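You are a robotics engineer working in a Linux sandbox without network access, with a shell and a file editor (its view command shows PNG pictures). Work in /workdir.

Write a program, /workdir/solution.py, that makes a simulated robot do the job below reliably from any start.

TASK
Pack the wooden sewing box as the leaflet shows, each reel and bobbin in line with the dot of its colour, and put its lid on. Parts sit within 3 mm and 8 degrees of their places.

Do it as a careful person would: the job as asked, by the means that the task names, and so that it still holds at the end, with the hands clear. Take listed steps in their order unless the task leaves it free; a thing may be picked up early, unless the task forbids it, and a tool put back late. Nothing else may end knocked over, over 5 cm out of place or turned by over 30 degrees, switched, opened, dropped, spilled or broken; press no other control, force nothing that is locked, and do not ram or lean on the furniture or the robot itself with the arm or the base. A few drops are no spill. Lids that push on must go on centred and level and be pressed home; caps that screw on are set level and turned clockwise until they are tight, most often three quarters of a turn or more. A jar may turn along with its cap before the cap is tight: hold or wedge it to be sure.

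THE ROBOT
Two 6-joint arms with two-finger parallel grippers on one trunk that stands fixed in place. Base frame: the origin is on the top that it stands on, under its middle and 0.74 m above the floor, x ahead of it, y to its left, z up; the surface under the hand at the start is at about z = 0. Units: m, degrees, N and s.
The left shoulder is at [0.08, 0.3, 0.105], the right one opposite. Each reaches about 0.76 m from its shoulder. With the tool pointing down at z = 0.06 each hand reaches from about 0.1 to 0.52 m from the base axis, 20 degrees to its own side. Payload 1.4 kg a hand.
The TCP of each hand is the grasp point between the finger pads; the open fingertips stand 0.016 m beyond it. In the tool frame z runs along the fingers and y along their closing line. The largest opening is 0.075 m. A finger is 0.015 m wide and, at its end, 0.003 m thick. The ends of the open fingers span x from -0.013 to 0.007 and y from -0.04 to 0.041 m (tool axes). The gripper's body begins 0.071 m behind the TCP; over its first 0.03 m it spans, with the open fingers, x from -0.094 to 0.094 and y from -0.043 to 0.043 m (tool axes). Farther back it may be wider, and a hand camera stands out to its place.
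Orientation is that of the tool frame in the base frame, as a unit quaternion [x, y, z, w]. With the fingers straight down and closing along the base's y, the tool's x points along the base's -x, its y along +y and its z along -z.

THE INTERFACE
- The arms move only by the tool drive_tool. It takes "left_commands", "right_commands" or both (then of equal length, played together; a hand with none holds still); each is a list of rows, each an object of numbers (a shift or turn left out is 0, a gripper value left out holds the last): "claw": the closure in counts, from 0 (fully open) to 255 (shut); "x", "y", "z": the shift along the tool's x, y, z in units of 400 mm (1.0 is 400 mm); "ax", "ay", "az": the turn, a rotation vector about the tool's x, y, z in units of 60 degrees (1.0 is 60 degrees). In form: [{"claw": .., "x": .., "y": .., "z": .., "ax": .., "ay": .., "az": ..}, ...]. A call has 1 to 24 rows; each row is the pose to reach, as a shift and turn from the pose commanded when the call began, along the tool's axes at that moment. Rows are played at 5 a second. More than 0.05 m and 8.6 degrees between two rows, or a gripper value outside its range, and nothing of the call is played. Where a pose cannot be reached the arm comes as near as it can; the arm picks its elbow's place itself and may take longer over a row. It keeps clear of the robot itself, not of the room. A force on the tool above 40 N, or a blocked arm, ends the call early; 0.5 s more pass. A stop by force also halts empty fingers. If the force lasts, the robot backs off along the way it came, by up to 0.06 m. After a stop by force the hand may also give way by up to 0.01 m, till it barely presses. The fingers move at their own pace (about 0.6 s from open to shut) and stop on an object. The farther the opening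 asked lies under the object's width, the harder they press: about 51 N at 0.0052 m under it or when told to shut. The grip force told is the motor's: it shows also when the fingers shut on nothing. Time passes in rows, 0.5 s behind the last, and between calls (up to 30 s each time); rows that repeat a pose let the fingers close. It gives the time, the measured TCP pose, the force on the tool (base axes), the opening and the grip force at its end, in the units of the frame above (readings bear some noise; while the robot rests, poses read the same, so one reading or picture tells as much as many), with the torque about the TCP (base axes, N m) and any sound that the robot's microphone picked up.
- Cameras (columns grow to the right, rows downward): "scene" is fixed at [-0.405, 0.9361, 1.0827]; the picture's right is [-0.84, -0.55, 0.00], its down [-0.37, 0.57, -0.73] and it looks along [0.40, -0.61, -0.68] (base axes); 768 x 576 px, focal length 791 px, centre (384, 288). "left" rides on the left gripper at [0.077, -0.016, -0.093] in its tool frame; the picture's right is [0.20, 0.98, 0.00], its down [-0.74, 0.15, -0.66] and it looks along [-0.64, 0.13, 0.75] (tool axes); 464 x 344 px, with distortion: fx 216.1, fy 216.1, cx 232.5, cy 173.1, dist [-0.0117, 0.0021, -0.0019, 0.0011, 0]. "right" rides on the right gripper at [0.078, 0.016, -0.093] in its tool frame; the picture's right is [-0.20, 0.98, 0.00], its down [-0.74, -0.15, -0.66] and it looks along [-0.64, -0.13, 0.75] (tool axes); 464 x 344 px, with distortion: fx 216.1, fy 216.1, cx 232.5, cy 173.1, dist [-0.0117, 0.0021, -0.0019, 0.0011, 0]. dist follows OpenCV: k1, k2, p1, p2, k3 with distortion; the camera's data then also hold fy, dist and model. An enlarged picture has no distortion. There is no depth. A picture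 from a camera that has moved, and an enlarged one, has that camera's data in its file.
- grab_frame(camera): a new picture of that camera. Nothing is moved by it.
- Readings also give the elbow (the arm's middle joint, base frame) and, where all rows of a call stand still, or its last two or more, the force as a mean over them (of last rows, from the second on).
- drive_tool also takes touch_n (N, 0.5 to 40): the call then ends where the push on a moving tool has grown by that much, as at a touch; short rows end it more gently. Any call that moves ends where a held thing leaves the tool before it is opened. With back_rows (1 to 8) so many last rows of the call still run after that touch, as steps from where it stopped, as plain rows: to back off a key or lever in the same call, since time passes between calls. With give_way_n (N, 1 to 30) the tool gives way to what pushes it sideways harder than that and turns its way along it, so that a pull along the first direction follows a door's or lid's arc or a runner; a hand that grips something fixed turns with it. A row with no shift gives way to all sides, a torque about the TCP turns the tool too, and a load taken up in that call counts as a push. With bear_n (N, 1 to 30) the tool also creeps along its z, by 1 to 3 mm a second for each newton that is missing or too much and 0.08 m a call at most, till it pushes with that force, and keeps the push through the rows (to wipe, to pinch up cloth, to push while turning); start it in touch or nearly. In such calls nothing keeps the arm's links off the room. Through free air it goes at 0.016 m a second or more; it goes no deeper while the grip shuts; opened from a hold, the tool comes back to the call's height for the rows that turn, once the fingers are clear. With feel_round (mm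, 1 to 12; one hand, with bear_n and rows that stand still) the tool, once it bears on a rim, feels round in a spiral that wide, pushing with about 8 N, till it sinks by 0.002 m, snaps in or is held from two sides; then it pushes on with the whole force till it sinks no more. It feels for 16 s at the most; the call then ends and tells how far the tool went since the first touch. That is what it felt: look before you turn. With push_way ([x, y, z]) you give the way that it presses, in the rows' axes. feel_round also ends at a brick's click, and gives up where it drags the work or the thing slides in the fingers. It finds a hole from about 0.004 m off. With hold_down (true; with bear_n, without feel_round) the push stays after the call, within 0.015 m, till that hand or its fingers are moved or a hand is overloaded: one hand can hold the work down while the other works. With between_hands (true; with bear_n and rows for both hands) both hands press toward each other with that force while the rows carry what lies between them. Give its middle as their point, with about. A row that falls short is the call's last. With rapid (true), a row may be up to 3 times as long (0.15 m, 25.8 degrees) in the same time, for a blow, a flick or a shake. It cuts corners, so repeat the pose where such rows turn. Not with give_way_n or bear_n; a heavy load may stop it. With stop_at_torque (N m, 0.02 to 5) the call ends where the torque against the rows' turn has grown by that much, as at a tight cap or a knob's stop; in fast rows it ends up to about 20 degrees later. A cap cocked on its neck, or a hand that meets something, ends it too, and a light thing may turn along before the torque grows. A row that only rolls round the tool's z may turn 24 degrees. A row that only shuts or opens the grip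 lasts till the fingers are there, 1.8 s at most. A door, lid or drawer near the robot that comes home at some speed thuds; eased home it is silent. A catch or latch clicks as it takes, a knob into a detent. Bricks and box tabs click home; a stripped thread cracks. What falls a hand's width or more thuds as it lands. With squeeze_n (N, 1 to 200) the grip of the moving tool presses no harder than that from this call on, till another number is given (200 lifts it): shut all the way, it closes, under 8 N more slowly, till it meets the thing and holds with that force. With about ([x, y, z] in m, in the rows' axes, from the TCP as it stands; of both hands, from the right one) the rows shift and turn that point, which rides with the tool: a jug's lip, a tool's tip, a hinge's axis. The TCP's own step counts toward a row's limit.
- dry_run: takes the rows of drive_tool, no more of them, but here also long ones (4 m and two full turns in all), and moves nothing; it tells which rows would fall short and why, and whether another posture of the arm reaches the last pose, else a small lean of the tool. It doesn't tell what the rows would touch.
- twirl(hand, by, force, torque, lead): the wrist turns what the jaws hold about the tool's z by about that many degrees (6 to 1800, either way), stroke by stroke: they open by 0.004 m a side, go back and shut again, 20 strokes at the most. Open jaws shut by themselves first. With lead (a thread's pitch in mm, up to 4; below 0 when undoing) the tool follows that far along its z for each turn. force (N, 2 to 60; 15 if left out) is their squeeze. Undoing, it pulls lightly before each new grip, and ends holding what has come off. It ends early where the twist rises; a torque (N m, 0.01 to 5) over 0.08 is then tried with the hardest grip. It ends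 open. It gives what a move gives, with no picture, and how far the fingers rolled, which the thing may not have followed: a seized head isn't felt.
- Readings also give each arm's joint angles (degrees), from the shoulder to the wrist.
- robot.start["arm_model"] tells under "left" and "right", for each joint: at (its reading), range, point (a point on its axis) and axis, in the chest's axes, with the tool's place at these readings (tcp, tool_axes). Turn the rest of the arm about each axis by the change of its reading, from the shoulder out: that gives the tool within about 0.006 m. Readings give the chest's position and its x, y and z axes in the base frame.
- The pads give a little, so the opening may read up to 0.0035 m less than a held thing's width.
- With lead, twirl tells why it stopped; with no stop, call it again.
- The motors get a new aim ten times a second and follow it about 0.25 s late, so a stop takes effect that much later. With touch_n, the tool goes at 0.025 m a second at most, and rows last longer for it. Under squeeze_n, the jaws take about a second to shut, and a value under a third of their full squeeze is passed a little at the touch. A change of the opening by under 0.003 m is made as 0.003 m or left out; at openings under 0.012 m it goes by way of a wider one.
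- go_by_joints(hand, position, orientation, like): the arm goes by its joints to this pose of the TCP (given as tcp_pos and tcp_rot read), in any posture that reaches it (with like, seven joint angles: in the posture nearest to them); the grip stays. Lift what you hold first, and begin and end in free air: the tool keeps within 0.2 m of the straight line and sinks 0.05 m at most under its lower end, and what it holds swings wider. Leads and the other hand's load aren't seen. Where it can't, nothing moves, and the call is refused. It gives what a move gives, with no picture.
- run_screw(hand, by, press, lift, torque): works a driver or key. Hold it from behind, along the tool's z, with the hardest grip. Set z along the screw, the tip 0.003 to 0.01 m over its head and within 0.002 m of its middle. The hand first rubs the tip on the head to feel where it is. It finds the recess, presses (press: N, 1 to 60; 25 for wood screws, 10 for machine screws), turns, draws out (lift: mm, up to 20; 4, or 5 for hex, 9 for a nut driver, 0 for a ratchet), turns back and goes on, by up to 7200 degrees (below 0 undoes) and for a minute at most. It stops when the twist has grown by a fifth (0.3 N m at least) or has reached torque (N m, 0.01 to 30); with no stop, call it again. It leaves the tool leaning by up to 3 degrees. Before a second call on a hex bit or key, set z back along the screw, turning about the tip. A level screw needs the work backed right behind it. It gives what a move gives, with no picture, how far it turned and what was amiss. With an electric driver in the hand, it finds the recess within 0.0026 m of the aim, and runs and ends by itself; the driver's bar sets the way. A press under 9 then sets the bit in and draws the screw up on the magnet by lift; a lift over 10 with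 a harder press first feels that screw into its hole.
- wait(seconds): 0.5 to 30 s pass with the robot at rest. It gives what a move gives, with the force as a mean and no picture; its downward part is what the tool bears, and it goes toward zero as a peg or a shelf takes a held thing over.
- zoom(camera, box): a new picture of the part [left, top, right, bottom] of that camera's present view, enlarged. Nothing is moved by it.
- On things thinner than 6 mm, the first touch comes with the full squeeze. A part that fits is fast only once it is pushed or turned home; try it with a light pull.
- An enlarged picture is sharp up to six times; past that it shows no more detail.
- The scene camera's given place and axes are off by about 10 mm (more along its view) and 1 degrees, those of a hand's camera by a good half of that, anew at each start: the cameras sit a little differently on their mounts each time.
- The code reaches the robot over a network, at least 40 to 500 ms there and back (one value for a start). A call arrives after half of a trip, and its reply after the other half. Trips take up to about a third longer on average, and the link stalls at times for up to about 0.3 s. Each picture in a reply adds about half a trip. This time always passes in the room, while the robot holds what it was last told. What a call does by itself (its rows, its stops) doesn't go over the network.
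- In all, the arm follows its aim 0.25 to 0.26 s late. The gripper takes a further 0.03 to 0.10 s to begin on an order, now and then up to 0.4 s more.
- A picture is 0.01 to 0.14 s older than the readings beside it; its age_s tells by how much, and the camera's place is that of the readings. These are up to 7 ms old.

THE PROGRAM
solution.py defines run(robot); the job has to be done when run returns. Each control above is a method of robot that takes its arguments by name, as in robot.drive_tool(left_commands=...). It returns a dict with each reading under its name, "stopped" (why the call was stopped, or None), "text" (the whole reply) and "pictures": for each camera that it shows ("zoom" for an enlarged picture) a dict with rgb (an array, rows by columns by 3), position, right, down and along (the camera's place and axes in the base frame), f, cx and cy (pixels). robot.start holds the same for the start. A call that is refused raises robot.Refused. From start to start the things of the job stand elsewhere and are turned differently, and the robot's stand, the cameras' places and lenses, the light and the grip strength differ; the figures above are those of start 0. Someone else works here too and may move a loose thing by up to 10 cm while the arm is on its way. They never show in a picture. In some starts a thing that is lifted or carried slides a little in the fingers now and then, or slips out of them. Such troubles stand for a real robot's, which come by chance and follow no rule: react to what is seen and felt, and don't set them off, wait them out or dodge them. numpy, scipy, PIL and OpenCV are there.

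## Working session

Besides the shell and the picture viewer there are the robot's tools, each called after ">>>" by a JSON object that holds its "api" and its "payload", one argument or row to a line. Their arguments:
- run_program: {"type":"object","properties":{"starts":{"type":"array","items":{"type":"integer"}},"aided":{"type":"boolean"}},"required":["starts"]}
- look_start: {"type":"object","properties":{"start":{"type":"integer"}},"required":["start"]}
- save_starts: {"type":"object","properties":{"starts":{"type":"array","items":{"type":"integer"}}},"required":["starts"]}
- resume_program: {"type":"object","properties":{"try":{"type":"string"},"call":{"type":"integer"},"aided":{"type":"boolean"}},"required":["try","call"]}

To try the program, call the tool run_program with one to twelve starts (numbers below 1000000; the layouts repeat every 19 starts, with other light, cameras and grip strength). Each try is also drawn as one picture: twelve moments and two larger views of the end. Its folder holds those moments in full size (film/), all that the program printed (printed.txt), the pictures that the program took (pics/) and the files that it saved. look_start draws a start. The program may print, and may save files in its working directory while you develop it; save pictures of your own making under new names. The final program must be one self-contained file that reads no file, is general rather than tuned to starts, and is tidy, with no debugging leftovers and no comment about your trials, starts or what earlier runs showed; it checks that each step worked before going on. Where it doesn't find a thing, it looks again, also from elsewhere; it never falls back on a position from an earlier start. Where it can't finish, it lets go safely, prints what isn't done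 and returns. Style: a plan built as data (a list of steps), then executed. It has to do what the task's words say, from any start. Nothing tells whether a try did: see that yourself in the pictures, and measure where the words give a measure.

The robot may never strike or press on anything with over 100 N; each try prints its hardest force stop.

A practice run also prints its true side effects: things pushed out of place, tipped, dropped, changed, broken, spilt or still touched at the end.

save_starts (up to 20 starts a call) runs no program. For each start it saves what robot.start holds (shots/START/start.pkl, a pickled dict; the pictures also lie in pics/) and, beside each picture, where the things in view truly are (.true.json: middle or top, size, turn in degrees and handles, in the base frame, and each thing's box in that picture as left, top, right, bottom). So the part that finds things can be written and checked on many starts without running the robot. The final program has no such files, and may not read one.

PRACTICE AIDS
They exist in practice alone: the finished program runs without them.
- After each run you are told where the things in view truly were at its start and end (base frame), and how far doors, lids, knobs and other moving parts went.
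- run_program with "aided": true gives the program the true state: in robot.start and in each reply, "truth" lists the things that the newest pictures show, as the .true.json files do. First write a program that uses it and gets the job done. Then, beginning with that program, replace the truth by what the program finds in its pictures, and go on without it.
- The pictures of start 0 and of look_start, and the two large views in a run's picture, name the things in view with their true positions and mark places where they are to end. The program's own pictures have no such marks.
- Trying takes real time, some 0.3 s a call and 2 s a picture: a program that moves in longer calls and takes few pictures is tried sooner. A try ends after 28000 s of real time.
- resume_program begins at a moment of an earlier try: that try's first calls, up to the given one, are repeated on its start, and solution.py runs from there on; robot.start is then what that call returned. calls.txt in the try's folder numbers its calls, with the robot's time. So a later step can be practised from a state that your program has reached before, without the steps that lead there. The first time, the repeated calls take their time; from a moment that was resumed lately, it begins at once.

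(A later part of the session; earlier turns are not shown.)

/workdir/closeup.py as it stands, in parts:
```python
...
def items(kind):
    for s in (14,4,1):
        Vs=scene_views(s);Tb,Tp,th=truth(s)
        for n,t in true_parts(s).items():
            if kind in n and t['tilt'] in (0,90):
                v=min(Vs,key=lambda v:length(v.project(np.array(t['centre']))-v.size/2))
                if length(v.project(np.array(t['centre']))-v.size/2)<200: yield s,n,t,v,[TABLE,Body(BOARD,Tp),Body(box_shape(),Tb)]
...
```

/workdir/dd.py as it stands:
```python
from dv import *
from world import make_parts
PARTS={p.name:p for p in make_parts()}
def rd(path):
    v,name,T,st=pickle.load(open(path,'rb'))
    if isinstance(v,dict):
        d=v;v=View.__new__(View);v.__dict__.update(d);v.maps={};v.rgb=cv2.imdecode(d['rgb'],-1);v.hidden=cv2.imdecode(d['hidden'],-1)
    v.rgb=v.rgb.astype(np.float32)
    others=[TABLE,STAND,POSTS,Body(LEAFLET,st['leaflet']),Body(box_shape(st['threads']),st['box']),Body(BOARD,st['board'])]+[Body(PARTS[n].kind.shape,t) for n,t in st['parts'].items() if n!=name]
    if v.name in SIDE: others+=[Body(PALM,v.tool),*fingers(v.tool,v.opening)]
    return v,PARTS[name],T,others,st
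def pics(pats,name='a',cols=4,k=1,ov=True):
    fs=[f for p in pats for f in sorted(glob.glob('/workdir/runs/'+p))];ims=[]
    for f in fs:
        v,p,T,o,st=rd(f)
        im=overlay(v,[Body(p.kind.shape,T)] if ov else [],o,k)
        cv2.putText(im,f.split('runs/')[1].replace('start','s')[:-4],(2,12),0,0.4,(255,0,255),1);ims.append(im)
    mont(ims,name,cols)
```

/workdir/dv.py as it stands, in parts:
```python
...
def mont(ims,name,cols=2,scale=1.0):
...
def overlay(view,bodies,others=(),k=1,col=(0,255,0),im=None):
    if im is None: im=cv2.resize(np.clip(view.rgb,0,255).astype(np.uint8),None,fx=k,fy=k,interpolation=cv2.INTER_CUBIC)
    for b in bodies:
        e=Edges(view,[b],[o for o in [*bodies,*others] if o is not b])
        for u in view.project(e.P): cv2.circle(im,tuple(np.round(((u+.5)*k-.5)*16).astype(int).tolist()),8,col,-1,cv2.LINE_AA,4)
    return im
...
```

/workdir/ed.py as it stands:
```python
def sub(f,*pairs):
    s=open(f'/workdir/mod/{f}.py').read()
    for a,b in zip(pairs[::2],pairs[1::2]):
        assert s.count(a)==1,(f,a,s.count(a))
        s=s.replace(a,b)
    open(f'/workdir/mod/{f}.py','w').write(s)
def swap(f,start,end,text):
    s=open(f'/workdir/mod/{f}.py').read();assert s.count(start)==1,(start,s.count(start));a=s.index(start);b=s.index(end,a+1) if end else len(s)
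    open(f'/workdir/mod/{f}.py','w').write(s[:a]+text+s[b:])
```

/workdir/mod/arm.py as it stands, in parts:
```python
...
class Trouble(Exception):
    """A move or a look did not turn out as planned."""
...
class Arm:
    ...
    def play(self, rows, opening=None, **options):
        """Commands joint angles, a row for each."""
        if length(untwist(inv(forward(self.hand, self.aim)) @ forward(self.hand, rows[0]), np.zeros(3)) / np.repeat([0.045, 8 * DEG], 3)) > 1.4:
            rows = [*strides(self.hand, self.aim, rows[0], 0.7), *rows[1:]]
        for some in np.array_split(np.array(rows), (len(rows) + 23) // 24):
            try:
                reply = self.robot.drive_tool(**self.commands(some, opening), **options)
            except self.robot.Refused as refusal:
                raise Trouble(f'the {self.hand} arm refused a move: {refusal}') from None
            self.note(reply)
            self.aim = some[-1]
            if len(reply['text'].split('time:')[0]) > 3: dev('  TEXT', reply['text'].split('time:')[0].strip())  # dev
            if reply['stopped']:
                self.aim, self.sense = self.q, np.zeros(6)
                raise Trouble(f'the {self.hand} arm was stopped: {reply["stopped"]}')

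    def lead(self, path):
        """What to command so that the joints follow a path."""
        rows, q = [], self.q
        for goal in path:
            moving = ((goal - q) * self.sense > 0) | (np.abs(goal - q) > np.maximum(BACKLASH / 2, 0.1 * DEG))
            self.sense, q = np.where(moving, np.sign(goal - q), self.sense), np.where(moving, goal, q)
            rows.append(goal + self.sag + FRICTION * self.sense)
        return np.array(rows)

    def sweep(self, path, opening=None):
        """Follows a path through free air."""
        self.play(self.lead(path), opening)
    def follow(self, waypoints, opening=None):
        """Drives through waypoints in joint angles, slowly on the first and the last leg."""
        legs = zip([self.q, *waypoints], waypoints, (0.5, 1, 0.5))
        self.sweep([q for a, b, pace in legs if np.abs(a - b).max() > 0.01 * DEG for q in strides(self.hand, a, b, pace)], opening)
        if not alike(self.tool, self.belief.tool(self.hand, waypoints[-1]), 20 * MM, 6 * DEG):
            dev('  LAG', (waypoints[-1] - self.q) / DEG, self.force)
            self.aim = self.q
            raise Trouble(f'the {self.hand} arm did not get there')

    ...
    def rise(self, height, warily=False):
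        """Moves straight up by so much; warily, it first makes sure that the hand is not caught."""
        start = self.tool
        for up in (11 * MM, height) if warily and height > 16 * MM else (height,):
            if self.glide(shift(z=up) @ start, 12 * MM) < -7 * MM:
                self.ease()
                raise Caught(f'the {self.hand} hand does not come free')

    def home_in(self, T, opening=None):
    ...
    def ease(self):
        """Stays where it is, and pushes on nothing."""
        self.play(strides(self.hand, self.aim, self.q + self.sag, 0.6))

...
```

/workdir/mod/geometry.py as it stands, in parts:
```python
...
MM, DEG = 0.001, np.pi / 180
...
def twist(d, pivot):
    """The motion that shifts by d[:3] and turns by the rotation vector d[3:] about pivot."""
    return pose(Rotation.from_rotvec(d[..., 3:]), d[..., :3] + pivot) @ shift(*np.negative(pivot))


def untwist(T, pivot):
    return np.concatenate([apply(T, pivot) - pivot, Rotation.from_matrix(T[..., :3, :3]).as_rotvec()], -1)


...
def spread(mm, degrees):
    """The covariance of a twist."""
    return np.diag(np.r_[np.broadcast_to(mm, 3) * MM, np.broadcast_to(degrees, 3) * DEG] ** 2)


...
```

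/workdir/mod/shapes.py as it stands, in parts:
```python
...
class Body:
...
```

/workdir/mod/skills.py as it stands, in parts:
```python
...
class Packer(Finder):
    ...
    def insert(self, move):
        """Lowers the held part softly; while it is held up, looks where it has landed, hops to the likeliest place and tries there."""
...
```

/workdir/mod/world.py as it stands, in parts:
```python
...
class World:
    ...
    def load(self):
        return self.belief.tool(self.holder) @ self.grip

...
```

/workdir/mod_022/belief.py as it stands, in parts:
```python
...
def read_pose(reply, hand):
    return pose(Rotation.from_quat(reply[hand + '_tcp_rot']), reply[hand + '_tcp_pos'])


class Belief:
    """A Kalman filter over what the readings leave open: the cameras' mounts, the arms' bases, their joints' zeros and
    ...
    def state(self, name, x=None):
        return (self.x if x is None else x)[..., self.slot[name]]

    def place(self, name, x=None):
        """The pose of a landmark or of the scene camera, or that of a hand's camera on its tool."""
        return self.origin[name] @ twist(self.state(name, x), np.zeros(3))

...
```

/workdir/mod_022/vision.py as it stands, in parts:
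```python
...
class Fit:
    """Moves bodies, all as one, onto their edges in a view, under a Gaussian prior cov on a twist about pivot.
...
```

```bash
cd /workdir; export OMP_NUM_THREADS=1; cat > t3.py <<'E'
import pickle,glob,collections,re,sys
sys.path.insert(0,'mod')
from belief import *
np.set_printoptions(precision=1,suppress=True)
for f in glob.glob('/workdir/runs/*/log.pkl'):
    fl=open(f,'rb');L=[]
    while True:
        try: n,a,o=pickle.load(fl);L.append((n,a,o))
        except Exception: break
    for i,(n,a,o) in enumerate(L):
        if 'out of reach' in o['text']:
            print(f,n,[l for l in o['text'].split('\n') if 'reach' in l]);h='right'
            prev=[x for x in L[:i] if h+'_commands' in x[1]][-1]
            T=read_pose(prev[2],h)
            for n,a,o in [x for x in L[i:] if h+'_commands' in x[1]][:6]:
                r=a[h+'_commands'][-1];T=T@twist(np.r_[np.array([r[k] for k in 'xyz'])*0.4,np.array([r[k] for k in('ax','ay','az')])*60*DEG],np.zeros(3))
                print(n,len(a[h+'_commands']),'cmd-meas',(T-read_pose(o,h))[:3,3]/MM,o[h+'_contact_force'])
E
python t3.py; grep -h go_by_joints runs/004_start5/printed.txt | head -3; ls old; grep -n "go_by_joints" -B3 -A6 old/*.py | head -50
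```

```text
/workdir/runs/022_start0/log.pkl 380 ["right hand out of reach, approached as far as the arm can: row 1 (row 1: the arm would meet the robot's body; short by 0.004 m and 1.0 degrees)"]
380 7 cmd-meas [ 0.8  5.5 -0.9] [-0.1, -1.1, 0.3]
381 3 cmd-meas [ 1.   7.5 -1.9] [0.1, -1.4, -0.6]
382 2 cmd-meas [ 1.3  7.6 -2.2] [-0.7, -0.4, 0.0]
383 1 cmd-meas [ 0.9  7.9 -1.7] [1.3, 1.1, 0.7]
384 2 cmd-meas [1.5 7.6 0. ] [0.0, 0.1, -1.6]
385 2 cmd-meas [ 1.9  6.7 -0.9] [-1.1, -2.1, -0.4]
sol_022.py
src
survey_probe2.py
```

```bash
cd /workdir; cat > solution.py <<'E'
import numpy as np
def run(robot):
    def show(tag,r):
        print(tag,r['time'],r['left_tcp_pos'],r['left_tcp_rot'],[l for l in r['text'].split('\n') if 'reach' in l or 'stop' in l or 'joints' in l and 'allow' not in l]);return r
    show('start',robot.start)
    show('zero',robot.drive_tool(left_commands=[{'x':0}]*2))
    r=show('up beyond',robot.drive_tool(left_commands=[{'z':-0.1*k} for k in (1,2,3,4)]))
    show('zero',robot.drive_tool(left_commands=[{'x':0}]*2))
    r=show('back 4 cm',robot.drive_tool(left_commands=[{'z':0.1}]))
    r=show('back 4 cm',robot.drive_tool(left_commands=[{'z':0.1}]))
    r=show('joints',robot.go_by_joints(hand='left',position=r['left_tcp_pos'],orientation=r['left_tcp_rot'],like=r['left_joint angles']))
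    r=show('joints',robot.go_by_joints(hand='left',position=r['left_tcp_pos'],orientation=r['left_tcp_rot'],like=r['left_joint angles']))
    show('zero',robot.drive_tool(left_commands=[{'x':0}]*2))
    r=show('out beyond',robot.drive_tool(left_commands=[{'x':-0.1*k} for k in (1,2,3,4,5,6,7,8)]))
    r=show('back',robot.drive_tool(left_commands=[{'x':0.1*k} for k in (1,2,3,4)]))
E
```

```text
(no output)
```

>>> {"api": "run_program", "payload": {
  "starts": [5],
  "aided": true
}}

```text
start 5: the program ran to its end; ended at 10 s after 10 calls; force stops 0; side effects: none; picture: runs/026_start5/film.png
truly, at the start (base frame, m): wooden sewing box middle [0.32, 0.138, 0.034], turned -90.0 degrees; cotton reel middle [0.436, -0.179, 0.028], turned -93.0 degrees; plastic bobbin middle [0.211, -0.222, 0.006], turned -73.0 degrees; cotton reel middle [0.375, -0.258, 0.028], turned -90.0 degrees; plastic bobbin middle [0.339, -0.123, 0.012], turned -90.0 degrees; cotton reel middle [0.44, -0.007, 0.015], turned -3.0 degrees; plastic bobbin middle [0.096, -0.171, 0.006], turned -87.0 degrees; cotton reel middle [0.373, -0.206, 0.028], turned -90.0 degrees; plastic bobbin middle [0.3, -0.098, 0.012], turned 85.0 degrees; cotton reel middle [0.435, -0.258, 0.028], turned -90.0 degrees; plastic bobbin middle [0.319, -0.293, 0.009], turned -74.0 degrees; pink tape measure middle [0.09, -0.044, 0.009], turned 8.0 degrees; green pincushion middle [0.315, -0.196, 0.026], turned -90.0 degrees; brass thimble middle [0.348, -0.074, 0.017], turned 174.0 degrees; purple needle tube middle [0.435, -0.219, 0.032], turned -31.0 degrees; blue marking chalk middle [0.375, -0.072, 0.026], turned -90.0 degrees
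truly, at the end (base frame, m): wooden sewing box middle [0.381, 0.165, 0.036], turned -114.0 degrees; cotton reel middle [0.436, -0.179, 0.028], turned -93.0 degrees; plastic bobbin middle [0.211, -0.222, 0.006], turned -73.0 degrees; cotton reel middle [0.375, -0.258, 0.028], turned -90.0 degrees; plastic bobbin middle [0.339, -0.123, 0.012], turned -90.0 degrees; cotton reel middle [0.44, -0.007, 0.015], turned -3.0 degrees; plastic bobbin middle [0.096, -0.171, 0.006], turned -87.0 degrees; cotton reel middle [0.373, -0.206, 0.028], turned -90.0 degrees; plastic bobbin middle [0.3, -0.098, 0.012], turned 85.0 degrees; cotton reel middle [0.435, -0.258, 0.028], turned -90.0 degrees; plastic bobbin middle [0.319, -0.293, 0.009], turned -74.0 degrees; pink tape measure middle [0.09, -0.044, 0.009], turned 8.0 degrees; green pincushion middle [0.315, -0.196, 0.026], turned -90.0 degrees; brass thimble middle [0.348, -0.074, 0.017], turned 174.0 degrees; purple needle tube middle [0.435, -0.219, 0.032], turned -31.0 degrees; blue marking chalk middle [0.375, -0.072, 0.026], turned -90.0 degrees
start 0.0 [0.3993, 0.2959, 0.1178] [0.001, 1.0, -0.003, -0.007] []
zero 1.1 [0.3994, 0.2956, 0.1178] [0.001, 1.0, -0.003, -0.006] []
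up beyond 2.0 [0.4011, 0.2957, 0.1503] [0.001, 1.0, -0.003, 0.001] ['left hand out of reach, approached as far as the arm can: row 1 (row 1: joint 4 at its end (1 is at the shoulder); short by 0.009 m and 0.0 degrees)']
zero 3.1 [0.4019, 0.296, 0.15] [0.001, 1.0, -0.003, 0.002] []
back 4 cm 4.0 [0.3988, 0.2957, 0.1053] [0.001, 1.0, -0.004, -0.013] []
back 4 cm 4.8 [0.3964, 0.2944, 0.0747] [0.002, 1.0, -0.004, -0.01] []
joints 5.7 [0.3952, 0.2942, 0.0754] [0.003, 1.0, -0.005, -0.011] []
joints 6.6 [0.3954, 0.2946, 0.0754] [0.002, 1.0, -0.005, -0.011] []
zero 7.6 [0.3954, 0.2946, 0.0754] [0.002, 1.0, -0.005, -0.011] []
out beyond 8.9 [0.4977, 0.2893, 0.0729] [0.01, 1.0, -0.017, 0.014] ['left hand out of reach, approached as far as the arm can: row 3 (row 3: joint 4 at its end (1 is at the shoulder); short by 0.027 m and 0.0 degrees)']
back 10.4 [0.333, 0.2929, 0.0762] [0.004, 1.0, -0.01, -0.004] []
```

```bash
cd /workdir; export OMP_NUM_THREADS=1; cat > e1.py <<'E'
from ed import *
sub('arm',"""                raise Trouble(f'the {self.hand} arm was stopped: {reply["stopped"]}')
""","""                raise Trouble(f'the {self.hand} arm was stopped: {reply["stopped"]}')
            if 'out of reach' in reply['text']:
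                self.stay(reply)
                raise Trouble(f'the {self.hand} arm fell short')

    def stay(self, reply):
        \"\"\"Makes the pose where a move has ended short the commanded one, and avoids that posture from now on.\"\"\"
        position, orientation, like = (reply[f'{self.hand}_{name}'] for name in ('tcp_pos', 'tcp_rot', 'joint angles'))
        with contextlib.suppress(self.robot.Refused):
            self.robot.go_by_joints(hand=self.hand, position=position, orientation=orientation, like=like)
        self.aim, self.sense = self.q, np.zeros(6)
        self.belief.shunned[self.hand].append((self.q, 6))
""","""            self.aim = self.q
            raise Trouble(f'the {self.hand} arm did not get there')""","""            self.ease()
            self.rise(0.02)
            raise Trouble(f'the {self.hand} arm did not get there')""")
E
python e1.py; sed -n '/^lid 766/,$p' runs/025_start8/dev.txt | cut -c1-170; for s in 4 17 9 5; do sed -n '/^lid /,$p' runs/025_start$s/dev.txt | cut -c1-150 | grep -v "hover\|down\|take\|put"; done
```

```text
lid 766 1286 2925
    0.80/0.92 0.80/0.93 seen 0.45 study [-1.2  2.9 -1.2] tilt 0.3 
  take left cost 0.3 room 99.5 above -1.2
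  down [-0.5 -0.6  1.2] [ 0.  -0.3 -0.2  0.2 -0.   0.1]
  grip 17.8 18.0 [ 0.1 -0.1  0.8]
    0.72/0.82 0.72/0.79 seen 0.41 load [-0.9  0.1  0.3] [0.  0.2 0. ] 
  put cost 0.2 room 98.0 True [340.4 233.1  62. ]
    box 0.77    0.88/0.91 0.88/0.93 seen 0.33 load [ 1.1  0.  -0.5] [ 0.5  0.  -0.2] 
TROUBLE the box is not seen where it was 783
  landmark box 0.87
  landmark board 0.89
lid 791 1325 3007
  put cost 0.3 room 98.0 True [340.4 233.1  62. ]
    box 0.76    0.85/0.90 0.85/0.90 seen 0.35 load [ 2.9 -1.3 -0.9] [-0.5 -0.2 -0.1] 
    box 0.49!    0.88/0.93 0.92/0.94 seen 0.34 load [ 2.3 -0.9 -0.2] [ 0.3  0.2 -0.2] 
  hover [0. 0. 0.] [-0.7  0.3  0.1] 1.6
  hover [0. 0. 0.] [-0.5  0.2 -0.2] 4.5
  in 1.0 lag 2.3 [-0.1  0.6 -0.2] 4.5 [ 1.3 -0.8 -1. ]
  in -2.0 lag 4.7 [ 0.1  0.9 -0. ] 3.9 [ 0.4 -0.6  2.2]
  pressed 12 [-0.9  1.   0. ] [-3.7 -0.8  8.9]
  after 2.1
  pressed 19 [-1.   0.8 -2.3] [-3.4  1.  19. ]
  after 2.0
  pressed 26 [-3.1  1.2 -7.2] [-1.7 -0.2 23.4]
  after 0.3
    0.84/0.76 0.84/0.75 seen 0.45 seat lid [-0.2  0.2  0.7] tilt 2.1 
END [] 815 1364.8 3171
lid 826 1263 3409
    0.79/0.68 0.79/0.74 seen 0.31 study [-7.4  1.6 -0.5] tilt 0.9 
  grip 17.6 18.0 [-0.5  0.1  1.1]
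    0.90/0.78 0.90/0.80 seen 0.27 load [-0.8 -0.1 -0.5] [-0.2 -0.7 -0.3] 
    box 0.85    0.90/0.90 0.90/0.91 seen 0.19 load [ 0.7 -0.5 -0.5] [ 0.  -0.4  0.1] 
    box 0.94    0.90/0.82 0.88/0.82 seen 0.19 load [-0.6 -0.5 -0.1] [-0.   0.1  0. ] 
  in 1.0 lag -1.3 [ 0.1 -0.3 -0.1] 0.9 [ 1.9  0.1 -0.9]
  in -2.0 lag 0.6 [ 0.4  0.  -0. ] -1.1 [ 2.  -1.  -0.9]
  pressed 12 [-0.7 -0.5 -2.5] [-0.9 -0.3  7.6]
  after -1.4
    0.82/0.85 0.83/0.82 seen 0.31 seat lid [ 0.1  1.1 -1.5] tilt 0.2 
END [] 858 1311.5 3526
lid 684 1391 3037
    0.83/0.86 0.83/0.87 seen 0.38 study [-0.9  2.9 -1.1] tilt 0.5 
  grip 17.8 18.0 [0.7 0.8 0.3]
    0.89/0.73 0.89/0.70 seen 0.40 load [-0.   0.1  0. ] [-0.5  0.3 -0.5] 
    box 0.95    0.87/0.92 0.87/0.91 seen 0.40 load [-0.6 -0.5  0.2] [ 0.3  0.5 -0.1] 
    box 0.85    0.90/0.93 0.90/0.95 seen 0.42 load [-0.7 -1.8 -0.1] [-0.6  0.3  0. ] 
  in 1.0 lag -0.6 [-0.4 -0.4  0.3] 0.9 [-0.3  0.9 -1. ]
  in -2.0 lag 1.8 [-0.3 -0.3  0.1] 0.3 [-0.2 -1.2  0.1]
  pressed 12 [-1.  -0.3 -2.6] [-1.4 -0.2 10.3]
  after -1.1
    0.80/0.68 0.80/0.71 seen 0.37 seat lid [ 0.7  0.1 -1.3] tilt 0.1 
END [] 724 1471.3 3225
lid 791 1301 2956
    0.76/0.74 0.76/0.74 seen 0.38 study [-1.9  0.5 -0.8] tilt 0.4 
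  grip 17.6 18.0 [-0.4  0.1  0.4]
    0.84/0.83 0.84/0.83 seen 0.34 load [ 0.2 -0.5 -0.3] [-0.3 -0.2 -0.8] 
    box 0.87    0.92/0.80 0.92/0.83 seen 0.34 load [-0.4 -0.2 -0.1] [-0.1 -0.   0. ] 
    box 0.98    0.94/0.87 0.94/0.88 seen 0.33 load [-0.5  0.   0. ] [-0.1  0.   0.1] 
  in 1.0 lag -2.0 [-0.   0.2  0. ] -0.3 [-0.8  0.2 -1.4]
  in -2.0 lag 0.6 [-0.2  0.2 -0.1] -0.7 [ 0.4 -0.2 -1.1]
  pressed 12 [ 0.1  0.2 -2.3] [-1.2 -0.7 11. ]
  after -1.1
    0.75/0.60 0.76/0.75 seen 0.38 seat lid [ 1.4 -1.5 -3.8] tilt 0.4 
    0.77/0.77 0.77/0.77 seen 0.60 seat lid [ 0.2  0.1 -1.2] tilt 0.2 
END [] 826 1352.0 3084
lid 706 1213 2794
    0.84/0.90 0.84/0.89 seen 0.38 study [-1.3  5.  -2.3] tilt 0.9 
  grip 17.8 18.0 [0.6 0.4 2.1]
    0.90/0.81 0.91/0.79 seen 0.39 load [-0.8  0.1 -0.2] [-0.8  0.3 -0.7] 
    box 0.71    0.87/0.98 0.87/0.95 seen 0.33 load [ 0.7 -1.2  0.1] [ 0.5 -0.  -0. ] 
    box 0.73    0.91/0.96 0.91/0.95 seen 0.32 load [ 0.9 -0.9 -0. ] [ 0.6 -0.1 -0. ] 
  in 1.0 lag -0.9 [-0.  -0.4 -0.1] 1.0 [ 0.3  0.4 -0.4]
  in -2.0 lag 0.6 [ 0.1 -0.2 -0.1] -0.8 [ 0.2 -0.7 -1.7]
  pressed 12 [-0.8 -0.4 -3.1] [ 0.1  0.8 10.5]
  after -1.0
    0.91/0.69 0.91/0.69 seen 0.37 seat lid [ 0.8  0.5 -1.4] tilt 0.1 
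END [] 742 1273.2 2939
```

```bash
cd /workdir; export OMP_NUM_THREADS=1; ls runs/025_start8/ | grep lid; cat > t2.py <<'E'
from dd import *
ims=[]
for f in sorted(glob.glob('runs/025_start8/d*nobox_lid.pkl')+glob.glob('runs/025_start8/d*seat_lid.pkl')):
    v,p,T,o,st=rd(f);box=o[4];lid=Body(p.kind.shape,T)
    im=overlay(v,[box],[lid,*o[:4],*o[5:]]);im=overlay(v,[lid],o,col=(255,0,255),im=im)
    im[v.hidden>0]//=2;ims.append(im)
    for mm in (0.7,6):
        fit=Fit(v,[box],[lid,*o[:4],*o[5:]],box.centre,spread((mm,mm,0.3),(0.1,0.1,mm/3.5)));print(fit.score,fit.count,untwist(fit.motion,box.centre)[:3]/MM)
mont(ims,'a',2)
E
python t2.py
```

```text
d0771_study_lid.pkl
d0777_load_lid.pkl
d0781_load_lid.pkl
d0783_nobox_lid.pkl
d0795_load_lid.pkl
d0797_load_lid.pkl
d0813_seat_lid.pkl
0.9583333333333334 24 [ 0.6 -0.1  0. ]
0.21052631578947367 133 [10.7 11.3  0. ]
0.0 0 [0. 0. 0.]
0.0 0 [0. 0. 0.]
```

View /workdir/v/a.png

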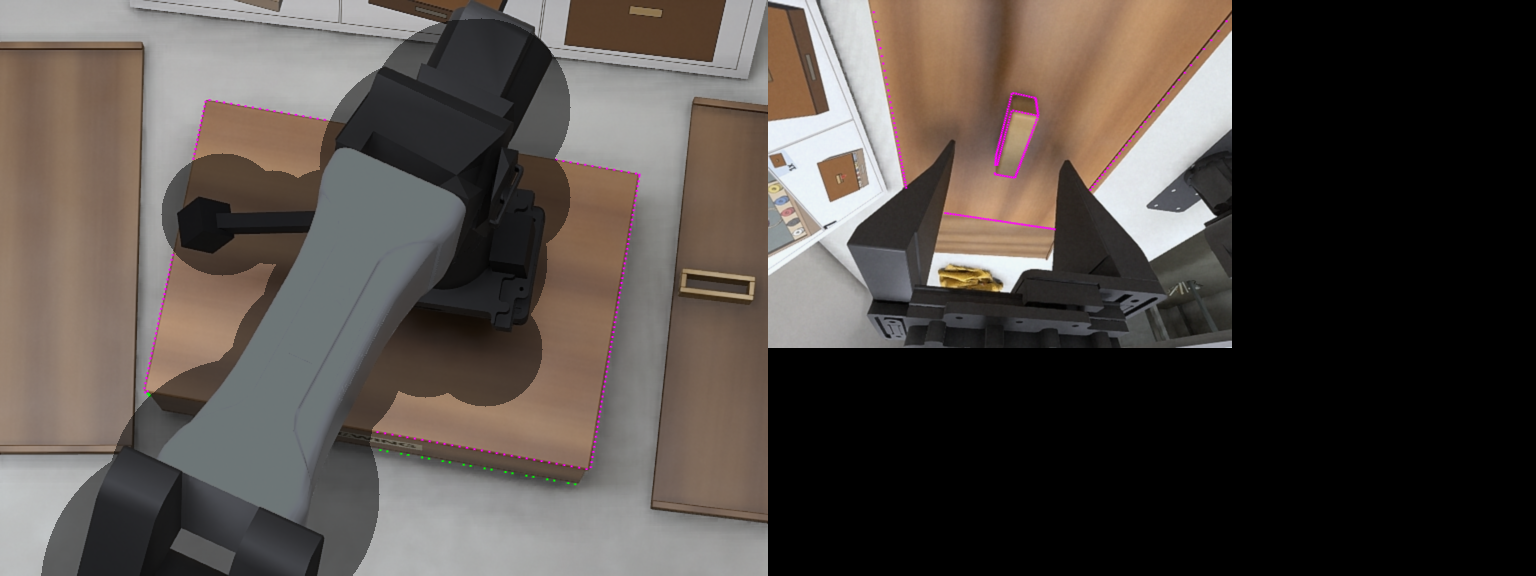

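```bash
cd /workdir; export OMP_NUM_THREADS=1; sed -n '/^divider 596/,/^lid/p' runs/025_start4/dev.txt | cut -c1-150 | grep -v "hover" | sed 's/  */ /g' | head -90; grep -ah "seat divider" runs/02[25]*/dev.txt | cut -c1-120
```

```text
divider 596 952 2176
 0.78/0.89 0.76/0.95 seen 0.59 study [-1. 1.3 0.5] tilt 0.4 
 take right cost 3.6 room 74.3 above -0.5
 down [ 0.5 0.9 -0.3] [-0.1 -0.3 -0.2 0.3 -0. -0.3]
 grip 4.2 5.0 [1. 1.1 1.8]
 0.88/0.78 0.88/0.79 seen 0.79 load [-1.1 -0. -0.8] [-0.1 -0.2 -0.1] 
 put cost 2.0 room 11.7 True [246.9 273.2 8.6]
 box 0.78 0.90/0.84 0.89/0.78 seen 0.80 load [-0.1 -0. 0.4] [-0.2 0.2 -0.1] 
 box 0.75 0.84/0.92 0.86/0.90 seen 0.85 load [-0.3 -0. 0.5] [-1.3 0.2 -1.3] 
 in 41.1 lag 8.6 [-1.9 -0.1 -0.2] 51.3 [0.4 1.3 2.4]
 box 0.85 0.90/0.93 0.90/0.93 seen 0.82 load [-0.3 -0. 0.7] [-0.4 0.2 -0.3] 
 BLOCKED [-1.6 0. -0.8] rest -2.0 felt [-1.9 -0.1 -0.2] -5.2
 in 41.1 lag 8.6 [-1.4 -0.3 0.2] 51.2 [0.3 1.6 1.4]
 box 0.84 0.85/0.84 0.88/0.79 seen 0.81 load [-0.4 -0. 0.5] [-0.2 -0.1 -0.4] 
 BLOCKED [-0.6 -0.5 0.6] rest -2.6 felt [-1.4 -0.3 0.2] -5.1
 in 41.1 lag 8.5 [-1.1 1. -0.1] 51.2 [0.5 0.6 0.4]
 box 0.85 0.87/0.91 0.87/0.80 seen 0.80 load [-0.3 0. 0.4] [-0.2 -0.1 -0.3] 
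 BLOCKED [-0.7 0.9 0.1] rest -2.3 felt [-1.1 1. -0.1] -5.1
 in 41.1 lag 7.3 [-0.4 0.1 0. ] 49.1 [0.9 3.3 3.9]
 box 0.83 0.85/0.90 0.87/0.79 seen 0.82 load [-0.5 -0. 0.7] [-0.2 -0. -0.4] 
 BLOCKED [-0.2 0.5 0.2] rest -0.6 felt [-0.4 0.1 0. ] -3.0
 in 41.1 lag 7.7 [-0.9 -0.5 -0.1] 49.9 [0.8 3.1 4.1]
 box 0.83 0.85/0.90 0.87/0.80 seen 0.82 load [-0.5 -0. 0.6] [-0.3 -0.1 -0.4] 
 BLOCKED [-0.4 -0.5 0.1] rest -2.2 felt [-0.9 -0.5 -0.1] -3.8
 in 41.1 lag 7.9 [-1.3 -0.6 -0.2] 50.3 [2.5 2.5 1.4]
 box 0.87 0.85/0.90 0.85/0.93 seen 0.82 load [-0.5 -0. 0.6] [-0.3 -0.1 -0.3] 
 BLOCKED [-0.6 -1. -0.1] rest -1.7 felt [-1.3 -0.6 -0.2] -4.2
 in 41.1 lag 8.1 [-0.7 -1.5 -0.5] 50.6 [2.5 6.3 4.1]
 box 0.83 0.86/0.89 0.87/0.79 seen 0.82 load [-0.5 -0. 0.6] [-0.2 -0.1 -0.4] 
 BLOCKED [-0.3 -1.7 -0.4] rest -1.8 felt [-0.7 -1.5 -0.5] -4.5
 in 41.1 lag 7.5 [-0.6 -0.4 -0.2] 49.6 [1. 3.5 2.7]
 box 0.85 0.88/0.88 0.87/0.78 seen 0.81 load [-0.6 0. 0.6] [-0.2 -0.3 -0.4] 
 BLOCKED [-0.2 -0.9 -0.1] rest -1.9 felt [-0.6 -0.4 -0.2] -3.5
 in 41.1 lag 6.9 [-0.6 1.2 -0.5] 49.2 [0.7 1.4 2.1]
 box 0.83 0.87/0.91 0.86/0.81 seen 0.82 load [-0.3 -0. 0.6] [-0.3 0. -0.4] 
 BLOCKED [-0. 1.4 -0.5] rest -1.2 felt [-0.6 1.2 -0.5] -3.1
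 in 41.1 lag 6.3 [-0.4 1. -0.4] 48.6 [ 0.6 -0.6 0. ]
 box 0.88 0.87/0.91 0.90/0.79 seen 0.82 load [-0.5 -0. 0.6] [-0.2 -0.1 -0.4] 
 BLOCKED [-0.2 0.8 -0.3] rest -0.9 felt [-0.4 1. -0.4] -2.5
 in 41.1 lag 8.2 [-0.8 -0.3 -0.2] 51.1 [1.3 3.3 3.6]
 box 0.86 0.90/0.90 0.90/0.89 seen 0.82 load [-0.5 -0. 0.7] [-0.2 -0.1 -0.4] 
 BLOCKED [-0.3 -0.3 -0.2] rest -3.0 felt [-0.8 -0.3 -0.2] -5.0
 in 41.1 lag 7.6 [-0.7 -0.1 0.4] 50.0 [2.3 5.2 2.8]
 box 0.85 0.86/0.92 0.88/0.80 seen 0.82 load [-0.5 -0. 0.6] [-0.2 0. -0.4] 
 BLOCKED [-0.3 0.4 0.4] rest -1.8 felt [-0.7 -0.1 0.4] -3.9
 in 41.1 lag 6.3 [-1. -0.3 0. ] 48.5 [ 0.8 -0.6 0.4]
 box 0.86 0.87/0.89 0.88/0.90 seen 0.82 load [-0.6 -0. 0.7] [-0.3 0. -0.4] 
 BLOCKED [-1. -0.5 0.1] rest -1.0 felt [-1. -0.3 0. ] -2.4
 in 41.1 lag 7.7 [-1.2 -0.6 -0. ] 50.7 [1.4 2.7 1.6]
 box 0.86 0.86/0.90 0.90/0.81 seen 0.82 load [-0.5 -0. 0.6] [-0.2 0.1 -0.3] 
 BLOCKED [-0.3 -0.7 0. ] rest -3.0 felt [-1.2 -0.6 -0. ] -4.6
TROUBLE the divider does not go in 704
 DRY left hand would fall short: row 20 (row 20: the arm would meet the robot's body; short by 0.033 m and 5.0 degrees; no clear posture reaches the 
 DRY left hand would fall short: row 20 (row 20: the arm would meet the robot's body; short by 0.033 m and 5.0 degrees; no clear posture reaches the 
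 DRY left hand would fall short: row 20 (row 20: the arm would meet the robot's body; short by 0.033 m and 5.0 degrees; no clear posture reaches the 
 landmark box 0.81
 landmark board 0.92
divider 718 1111 2896
 put cost 1.9 room 11.2 True [247.6 272.6 8.6]
 box 0.80 0.80/0.69 0.85/0.83 seen 0.80 load SLID [ 3.6 -0.1 5.9] [-0.6 0.3 -0.3] 
TROUBLE the divider is caught on the rim 727
 DRY left hand would fall short: row 20 (row 20: the arm would meet the robot's body; short by 0.033 m and 5.0 degrees; no clear posture reaches the 
 DRY left hand would fall short: row 20 (row 20: the arm would meet the robot's body; short by 0.033 m and 5.0 degrees; no clear posture reaches the 
 DRY left hand would fall short: row 20 (row 20: the arm would meet the robot's body; short by 0.033 m and 5.0 degrees; no clear posture reaches the 
 landmark box 0.80
 landmark board 0.93
divider 740 1143 2980
 put cost 2.0 room 14.3 True [247.6 272.6 8.6]
 box 0.81 0.88/0.83 0.87/0.83 seen 0.81 load [ 0.2 -0.1 0.1] [-0. 0.2 0.1] 
TROUBLE the divider is caught on the rim 749
 DRY left hand would fall short: row 20 (row 20: the arm would meet the robot's body; short by 0.033 m and 5.0 degrees; no clear posture reaches the 
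 DRY left hand would fall short: row 20 (row 20: the arm would meet the robot's body; short by 0.033 m and 5.0 degrees; no clear posture reaches the 
 DRY left hand would fall short: row 20 (row 20: the arm would meet the robot's body; short by 0.033 m and 5.0 degrees; no clear posture reaches the 
 DRY left hand would fall short: row 20 (row 20: the arm would meet the robot's body; short by 0.07 m and 10.0 degrees; no clear posture reaches the 
 DRY left hand would fall short: row 20 (row 20: the arm would meet the robot's body; short by 0.07 m and 10.0 degrees; no clear posture reaches the 
 landmark box 0.80
 landmark board 0.92
divider 764 1176 3065
 put cost 1.9 room 12.8 True [247.6 272.6 8.6]
 box 0.79 0.85/0.82 0.85/0.83 seen 0.75 load [ 0.3 -0.1 -0. ] [-0. 0.5 0.1] 
 box 0.84 0.85/0.85 0.86/0.85 seen 0.82 load [ 0.3 -0.1 -0. ] [-0. 0.7 0.1] 
 in 41.1 lag 6.4 [-1.4 -0.3 0.2] 48.6 [ 0.5 0.3 -0.1]
 box 0.86 0.84/0.87 0.84/0.84 seen 0.75 load [ 0.4 -0.1 -0.2] [0. 0.7 0. ] 
 BLOCKED [-1. -1. 0.1] rest -1.4 felt [-1.4 -0.3 0.2] -2.5
 in 41.1 lag 7.1 [-1.4 -0.3 -0.1] 49.5 [1.9 4.1 3.8]
 box 0.83 0.83/0.85 0.83/0.85 seen 0.75 load [ 0.4 -0.1 -0.2] [-0. 0.9 0.1] 
 BLOCKED [-0.5 -1.1 -0. ] rest -1.3 felt [-1.4 -0.3 -0.1] -3.4
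 in 41.1 lag 6.2 [-1.3 0.9 -0.1] 48.2 [-0.4 -1.2 0.9]
 box 0.85 0.82/0.83 0.82/0.83 seen 0.75 load [ 0.4 -0.1 -0.2] [0. 0.9 0. ] 
 BLOCKED [-0.9 1.5 -0.2] rest -1.7 felt [-1.3 0.9 -0.1] -2.1
    0.46/0.98 0.46/0.99 seen 0.55 seat divider [-0.2  0.1  0.1] tilt 0.6 TRUE [-1.  -0.  -0.6] t0
    0.43/0.80 0.43/0.90 seen 0.76 seat divider [-0.  -0.2 -0.3] tilt 0.5 
    0.47/0.80 0.47/1.00 seen 0.54 seat divider [-0.3  0.3 -0.5] tilt 0.1 
    0.54/0.75 0.17/0.98 seen 0.86 seat divider [-0. -0.  0.] tilt 0.3 
    0.68/0.98 0.68/0.98 seen 0.68 seat divider [ 0.  -0.1 -0.1] tilt 0.6 
    -0.01/1.00 -0.05/1.00 seen 0.69 seat divider [-0.9  0.4  0.2] tilt 2.8 
    0.42/0.99 0.43/0.98 seen 0.55 seat divider [-0.2 -0.2  0.1] tilt 0.4 
    0.42/0.81 0.43/0.81 seen 0.79 seat divider [-0.  -0.3 -0.5] tilt 0.7 
    0.47/0.99 0.48/0.98 seen 0.28 seat divider [-0.2  0.1 -0.4] tilt 0.1 
    0.72/0.98 0.70/0.98 seen 0.79 seat divider [-0.6 -0.1 -0.6] tilt 0.7 
    0.67/0.95 0.69/0.96 seen 0.97 seat divider [-0.3 -0.1 -0.4] tilt 0.8 
    0.39/0.98 0.40/0.98 seen 0.65 seat divider [-0.1  0.1  0.2] tilt 0.6 
    0.45/0.85 0.46/0.84 seen 0.78 seat divider [-0.  -0.1 -0.4] tilt 0.5 
    0.48/0.98 0.47/0.96 seen 0.96 seat divider [-0.2  0.2 -0.8] tilt 0.2 
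    0.54/1.00 0.56/1.00 seen 0.88 seat divider [-0.1  0.2 -0.3] tilt 0.6 
    0.65/0.96 0.62/0.96 seen 0.96 seat divider [ 0.7 -0.2 -0.6] tilt 0.2 
    0.68/0.85 0.64/0.78 seen 0.76 seat divider [-0.2 -0.4 -0.3] tilt 1.1 
```

```bash
cd /workdir; export OMP_NUM_THREADS=1; cat > bx.py <<'E'
import sys,pickle,glob,re; sys.path.insert(0,'/workdir/mod')
from belief import *
np.set_printoptions(precision=1,suppress=True)
for run in sys.argv[1:]:
    last=None;out=[];was=set()
    for f in sorted(glob.glob(f'runs/{run}/state*.pkl'),key=lambda f:int(re.findall(r'state(\d+)',f)[0])):
        d=pickle.load(open(f,'rb'));b=Belief.__new__(Belief);b.__dict__.update(d['x']);T=b.place('box');x=np.r_[T[:2,3]/MM,np.arctan2(T[1,0],T[0,0])/DEG]
        now={n for n,v in d['parts'].items() if v[1]}
        if last is not None and np.abs((x-last)*(1,1,2)).max()>1.6: out.append(f'{f.split("state")[1][:-4]}{sorted(now-was)}{x-last}')
        last,was=x,now
    print(run,*out)
E
python bx.py 025_start4 025_start9 025_start5 025_start8 025_start17; sed -n '/^pincushion 577/,/^needle/p' runs/025_start9/dev.txt | cut -c1-150 | sed 's/  */ /g' | head -50
```

```text
025_start4 317['yellow bobbin'][ 0.9  2.6 -0.2] 346['red bobbin'][ 1.1  2.3 -0.3] 377['black bobbin'][2.5 1.2 0.2] 439['tape measure'][-1.   1.8  0.4] 502['pincushion'][ 0.1  1.8 -0.3] 816['divider'][-1.3 -1.8 -1.7]
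025_start9 84['red reel'][ 1.6 -1.9  0. ] 362['yellow bobbin'][ 0.2 -1.8  0.9] 392['blue bobbin'][-0.8 -1.9 -0.4] 536['tape measure'][-0.3 -2.9  0.6]
025_start5 122['black reel'][-0.9 -1.6 -0.1] 215['white reel'][1.  1.7 0.1] 584['thimble'][-4.4 -0.2 -1. ]
025_start8 81['red reel'][-1.1  2.2  0.2] 118['blue reel'][-3.1  1.1 -0.1] 213[][2.4 1.4 0.1] 276['yellow reel'][ 1.3 -3.3  0.1] 453['black bobbin'][-1.2  3.2 -0.1] 677['needle tube'][ 0.1 -1.8 -0.1] 813['lid'][11.4  0.  -0. ]
025_start17
pincushion 577 971 2251
 0.89/0.77 0.89/0.76 seen 1.00 study [ 1.8 -1.8 0.9] tilt 0.9 TRUE [ 1.9 2.9 -1. ] t0
 take left cost 2.9 room 29.1 above 0.7
 down [ 1.6 -1.9 1.1] [-0.1 -0.4 -0. 0.1 -0. 0. ]
 grip 39.0 40.0 [-0.5 -1.2 0.1]
 0.91/0.88 0.91/0.88 seen 1.00 load [-0.9 -0.4 0.5] [-0.2 -0.5 0.1] TRUE [ 1.8 3.6 -1.3] t0
 put cost 1.9 room 2.2 True [451.4 270.3 8.6]
 box 0.79 0.87/0.76 0.87/0.77 seen 1.00 load [ 0.2 -0.1 0.1] [ 0.5 0.5 -0.4] TRUE [-1.5 0.3 0. ] t1
 box 0.64 0.86/0.71 0.86/0.69 seen 1.00 load [ 0.3 -0.2 -0. ] [ 0.3 0.7 -0.5] TRUE [-1.6 -0.2 -0.7] t0
 hover [0. 0. 0.] [-0.3 -0. -0. ] 3.8
 in 2.6 lag 9.7 [ 0.9 1.4 -0.1] 12.4 [-2.6 -1.3 8.9]
 box 0.72 0.58/0.15 0.90/0.72 seen 0.99 load SLID [ 6.7 -0.4 10.3] [ 1.6 2.6 -2.5] TRUE [-1.4 -0.1 -0.6] t2
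 BLOCKED [ 1.8 1. -0.2] rest 6.8 felt [ 0.9 1.4 -0.1] -4.8
TROUBLE the left arm was stopped: stopped in row 3 (left hand): the held thing left the tool; the commanded pose is now the measured one 607
 landmark box 0.87
 landmark board 0.89
thimble 614 1026 2370
 0.64/0.71 0.63/0.70 seen 1.00 study [2.7 1.5 0.8] tilt 0.1 TRUE [ 1.3 1.8 -0.6] t0
 take right cost 12.3 room 1.8 above 0.6
 0.90/0.63 0.90/0.65 seen 0.81 study [-0.1 0.3 0. ] tilt 0.1 TRUE [ 1.4 1.5 -0. ] t0
 take right cost 11.7 room 1.8 above 0.0
 down [-1.2 0.8 -1.9] [-0.3 0.3 -0.4 0.3 0. -0.1]
 grip 16.6 17.0 [-1.6 0.4 -0.6]
 0.85/0.59 0.89/0.60 seen 1.00 load [-1.9 -0.5 -1.4] [-0.1 -0.3 0. ] TRUE [ 0.9 0.9 -2. ] t0
 put cost 6.2 room 20.6 False [230. 100. 0.]
 0.92/0.55 0.92/0.55 seen 1.00 load [ 0.1 0.1 -0.2] [-0.1 -0.4 0. ] TRUE [ 0.2 -4. -5.7] t7
 stop 8.205069254296697
thimble 648 1098 2496
 0.96/0.53 0.92/0.54 seen 1.00 study [-2.4 -3.2 -0.2] tilt 0.2 TRUE [ 0.6 -0.7 0.2] t0
 take left cost 1.9 room 22.5 above -0.2
 down [ 0.9 -1. 0.7] [-0. -0.3 0. -0.1 -0.1 0.1]
 grip 16.3 18.0 [1.4 0.6 1.6]
 0.96/0.44 0.96/0.45 seen 0.90 load [-1.1 -0.7 0.3] [ 0.1 -0.1 -0. ] TRUE [ 0.7 0.8 -0. ] t0
 put cost 3.8 room 0.3 True [443.8 224.9 26.6]
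 box 0.79 0.91/0.43 0.90/0.41 seen 0.90 load [ 0.2 -0.1 -0.2] [-0.1 0. 0. ] TRUE [-0.1 0.6 -1. ] t0
 box 0.75 0.94/0.44 0.94/0.44 seen 0.90 load [ 0.2 -0. -0.2] [-0.1 -0. 0. ] TRUE [-0.5 0.9 -0.3] t0
 hover [0. 0. 0.] [0.4 0.8 0. ] 4.3
 in 7.0 lag 2.6 [ 0.3 0.4 -0. ] 9.6 [ 0.3 -1.1 1.8]
 in 4.5 lag 0.9 [ 0.3 -0.7 -0.1] 5.4 [0.8 0.3 0.3]
 in 1.0 lag 0.4 [ 0.5 -0.9 -0.1] 1.4 [1.6 0.6 0.9]
 0.90/0.68 0.90/0.71 seen 1.00 seat thimble [ 0.1 -0.4 0.3] tilt 0.2 TRUE [ 0.4 1.1 -0.6] t0
pincushion 683 1152 2614
 hunt pincushion [452.3 270.9 28.8] 0.85 0
 found pincushion [452.4 271. 28.7] [-0. 0. 1.]
 0.86/0.72 0.86/0.74 seen 0.91 study [ 0.8 0.2 -0.2] tilt 0.4 TRUE [-1.5 -0.3 -0.5] t0
 take left cost 12.1 room 0.2 above -0.4
 down [-0.3 -0.4 0.9] [-0.1 -0.2 -0.3 0.2 -0.2 -0. ]
 grip 38.4 40.0 [ 0.7 -0.8 0.6]
 0.86/0.76 0.86/0.75 seen 0.99 load [-1.1 -0.6 0.3] [-0.2 0.2 0.2] TRUE [-1.9 0.3 -0.5] t0
 put cost 5.2 room 1.7 True [451.8 270.1 8.6]
```

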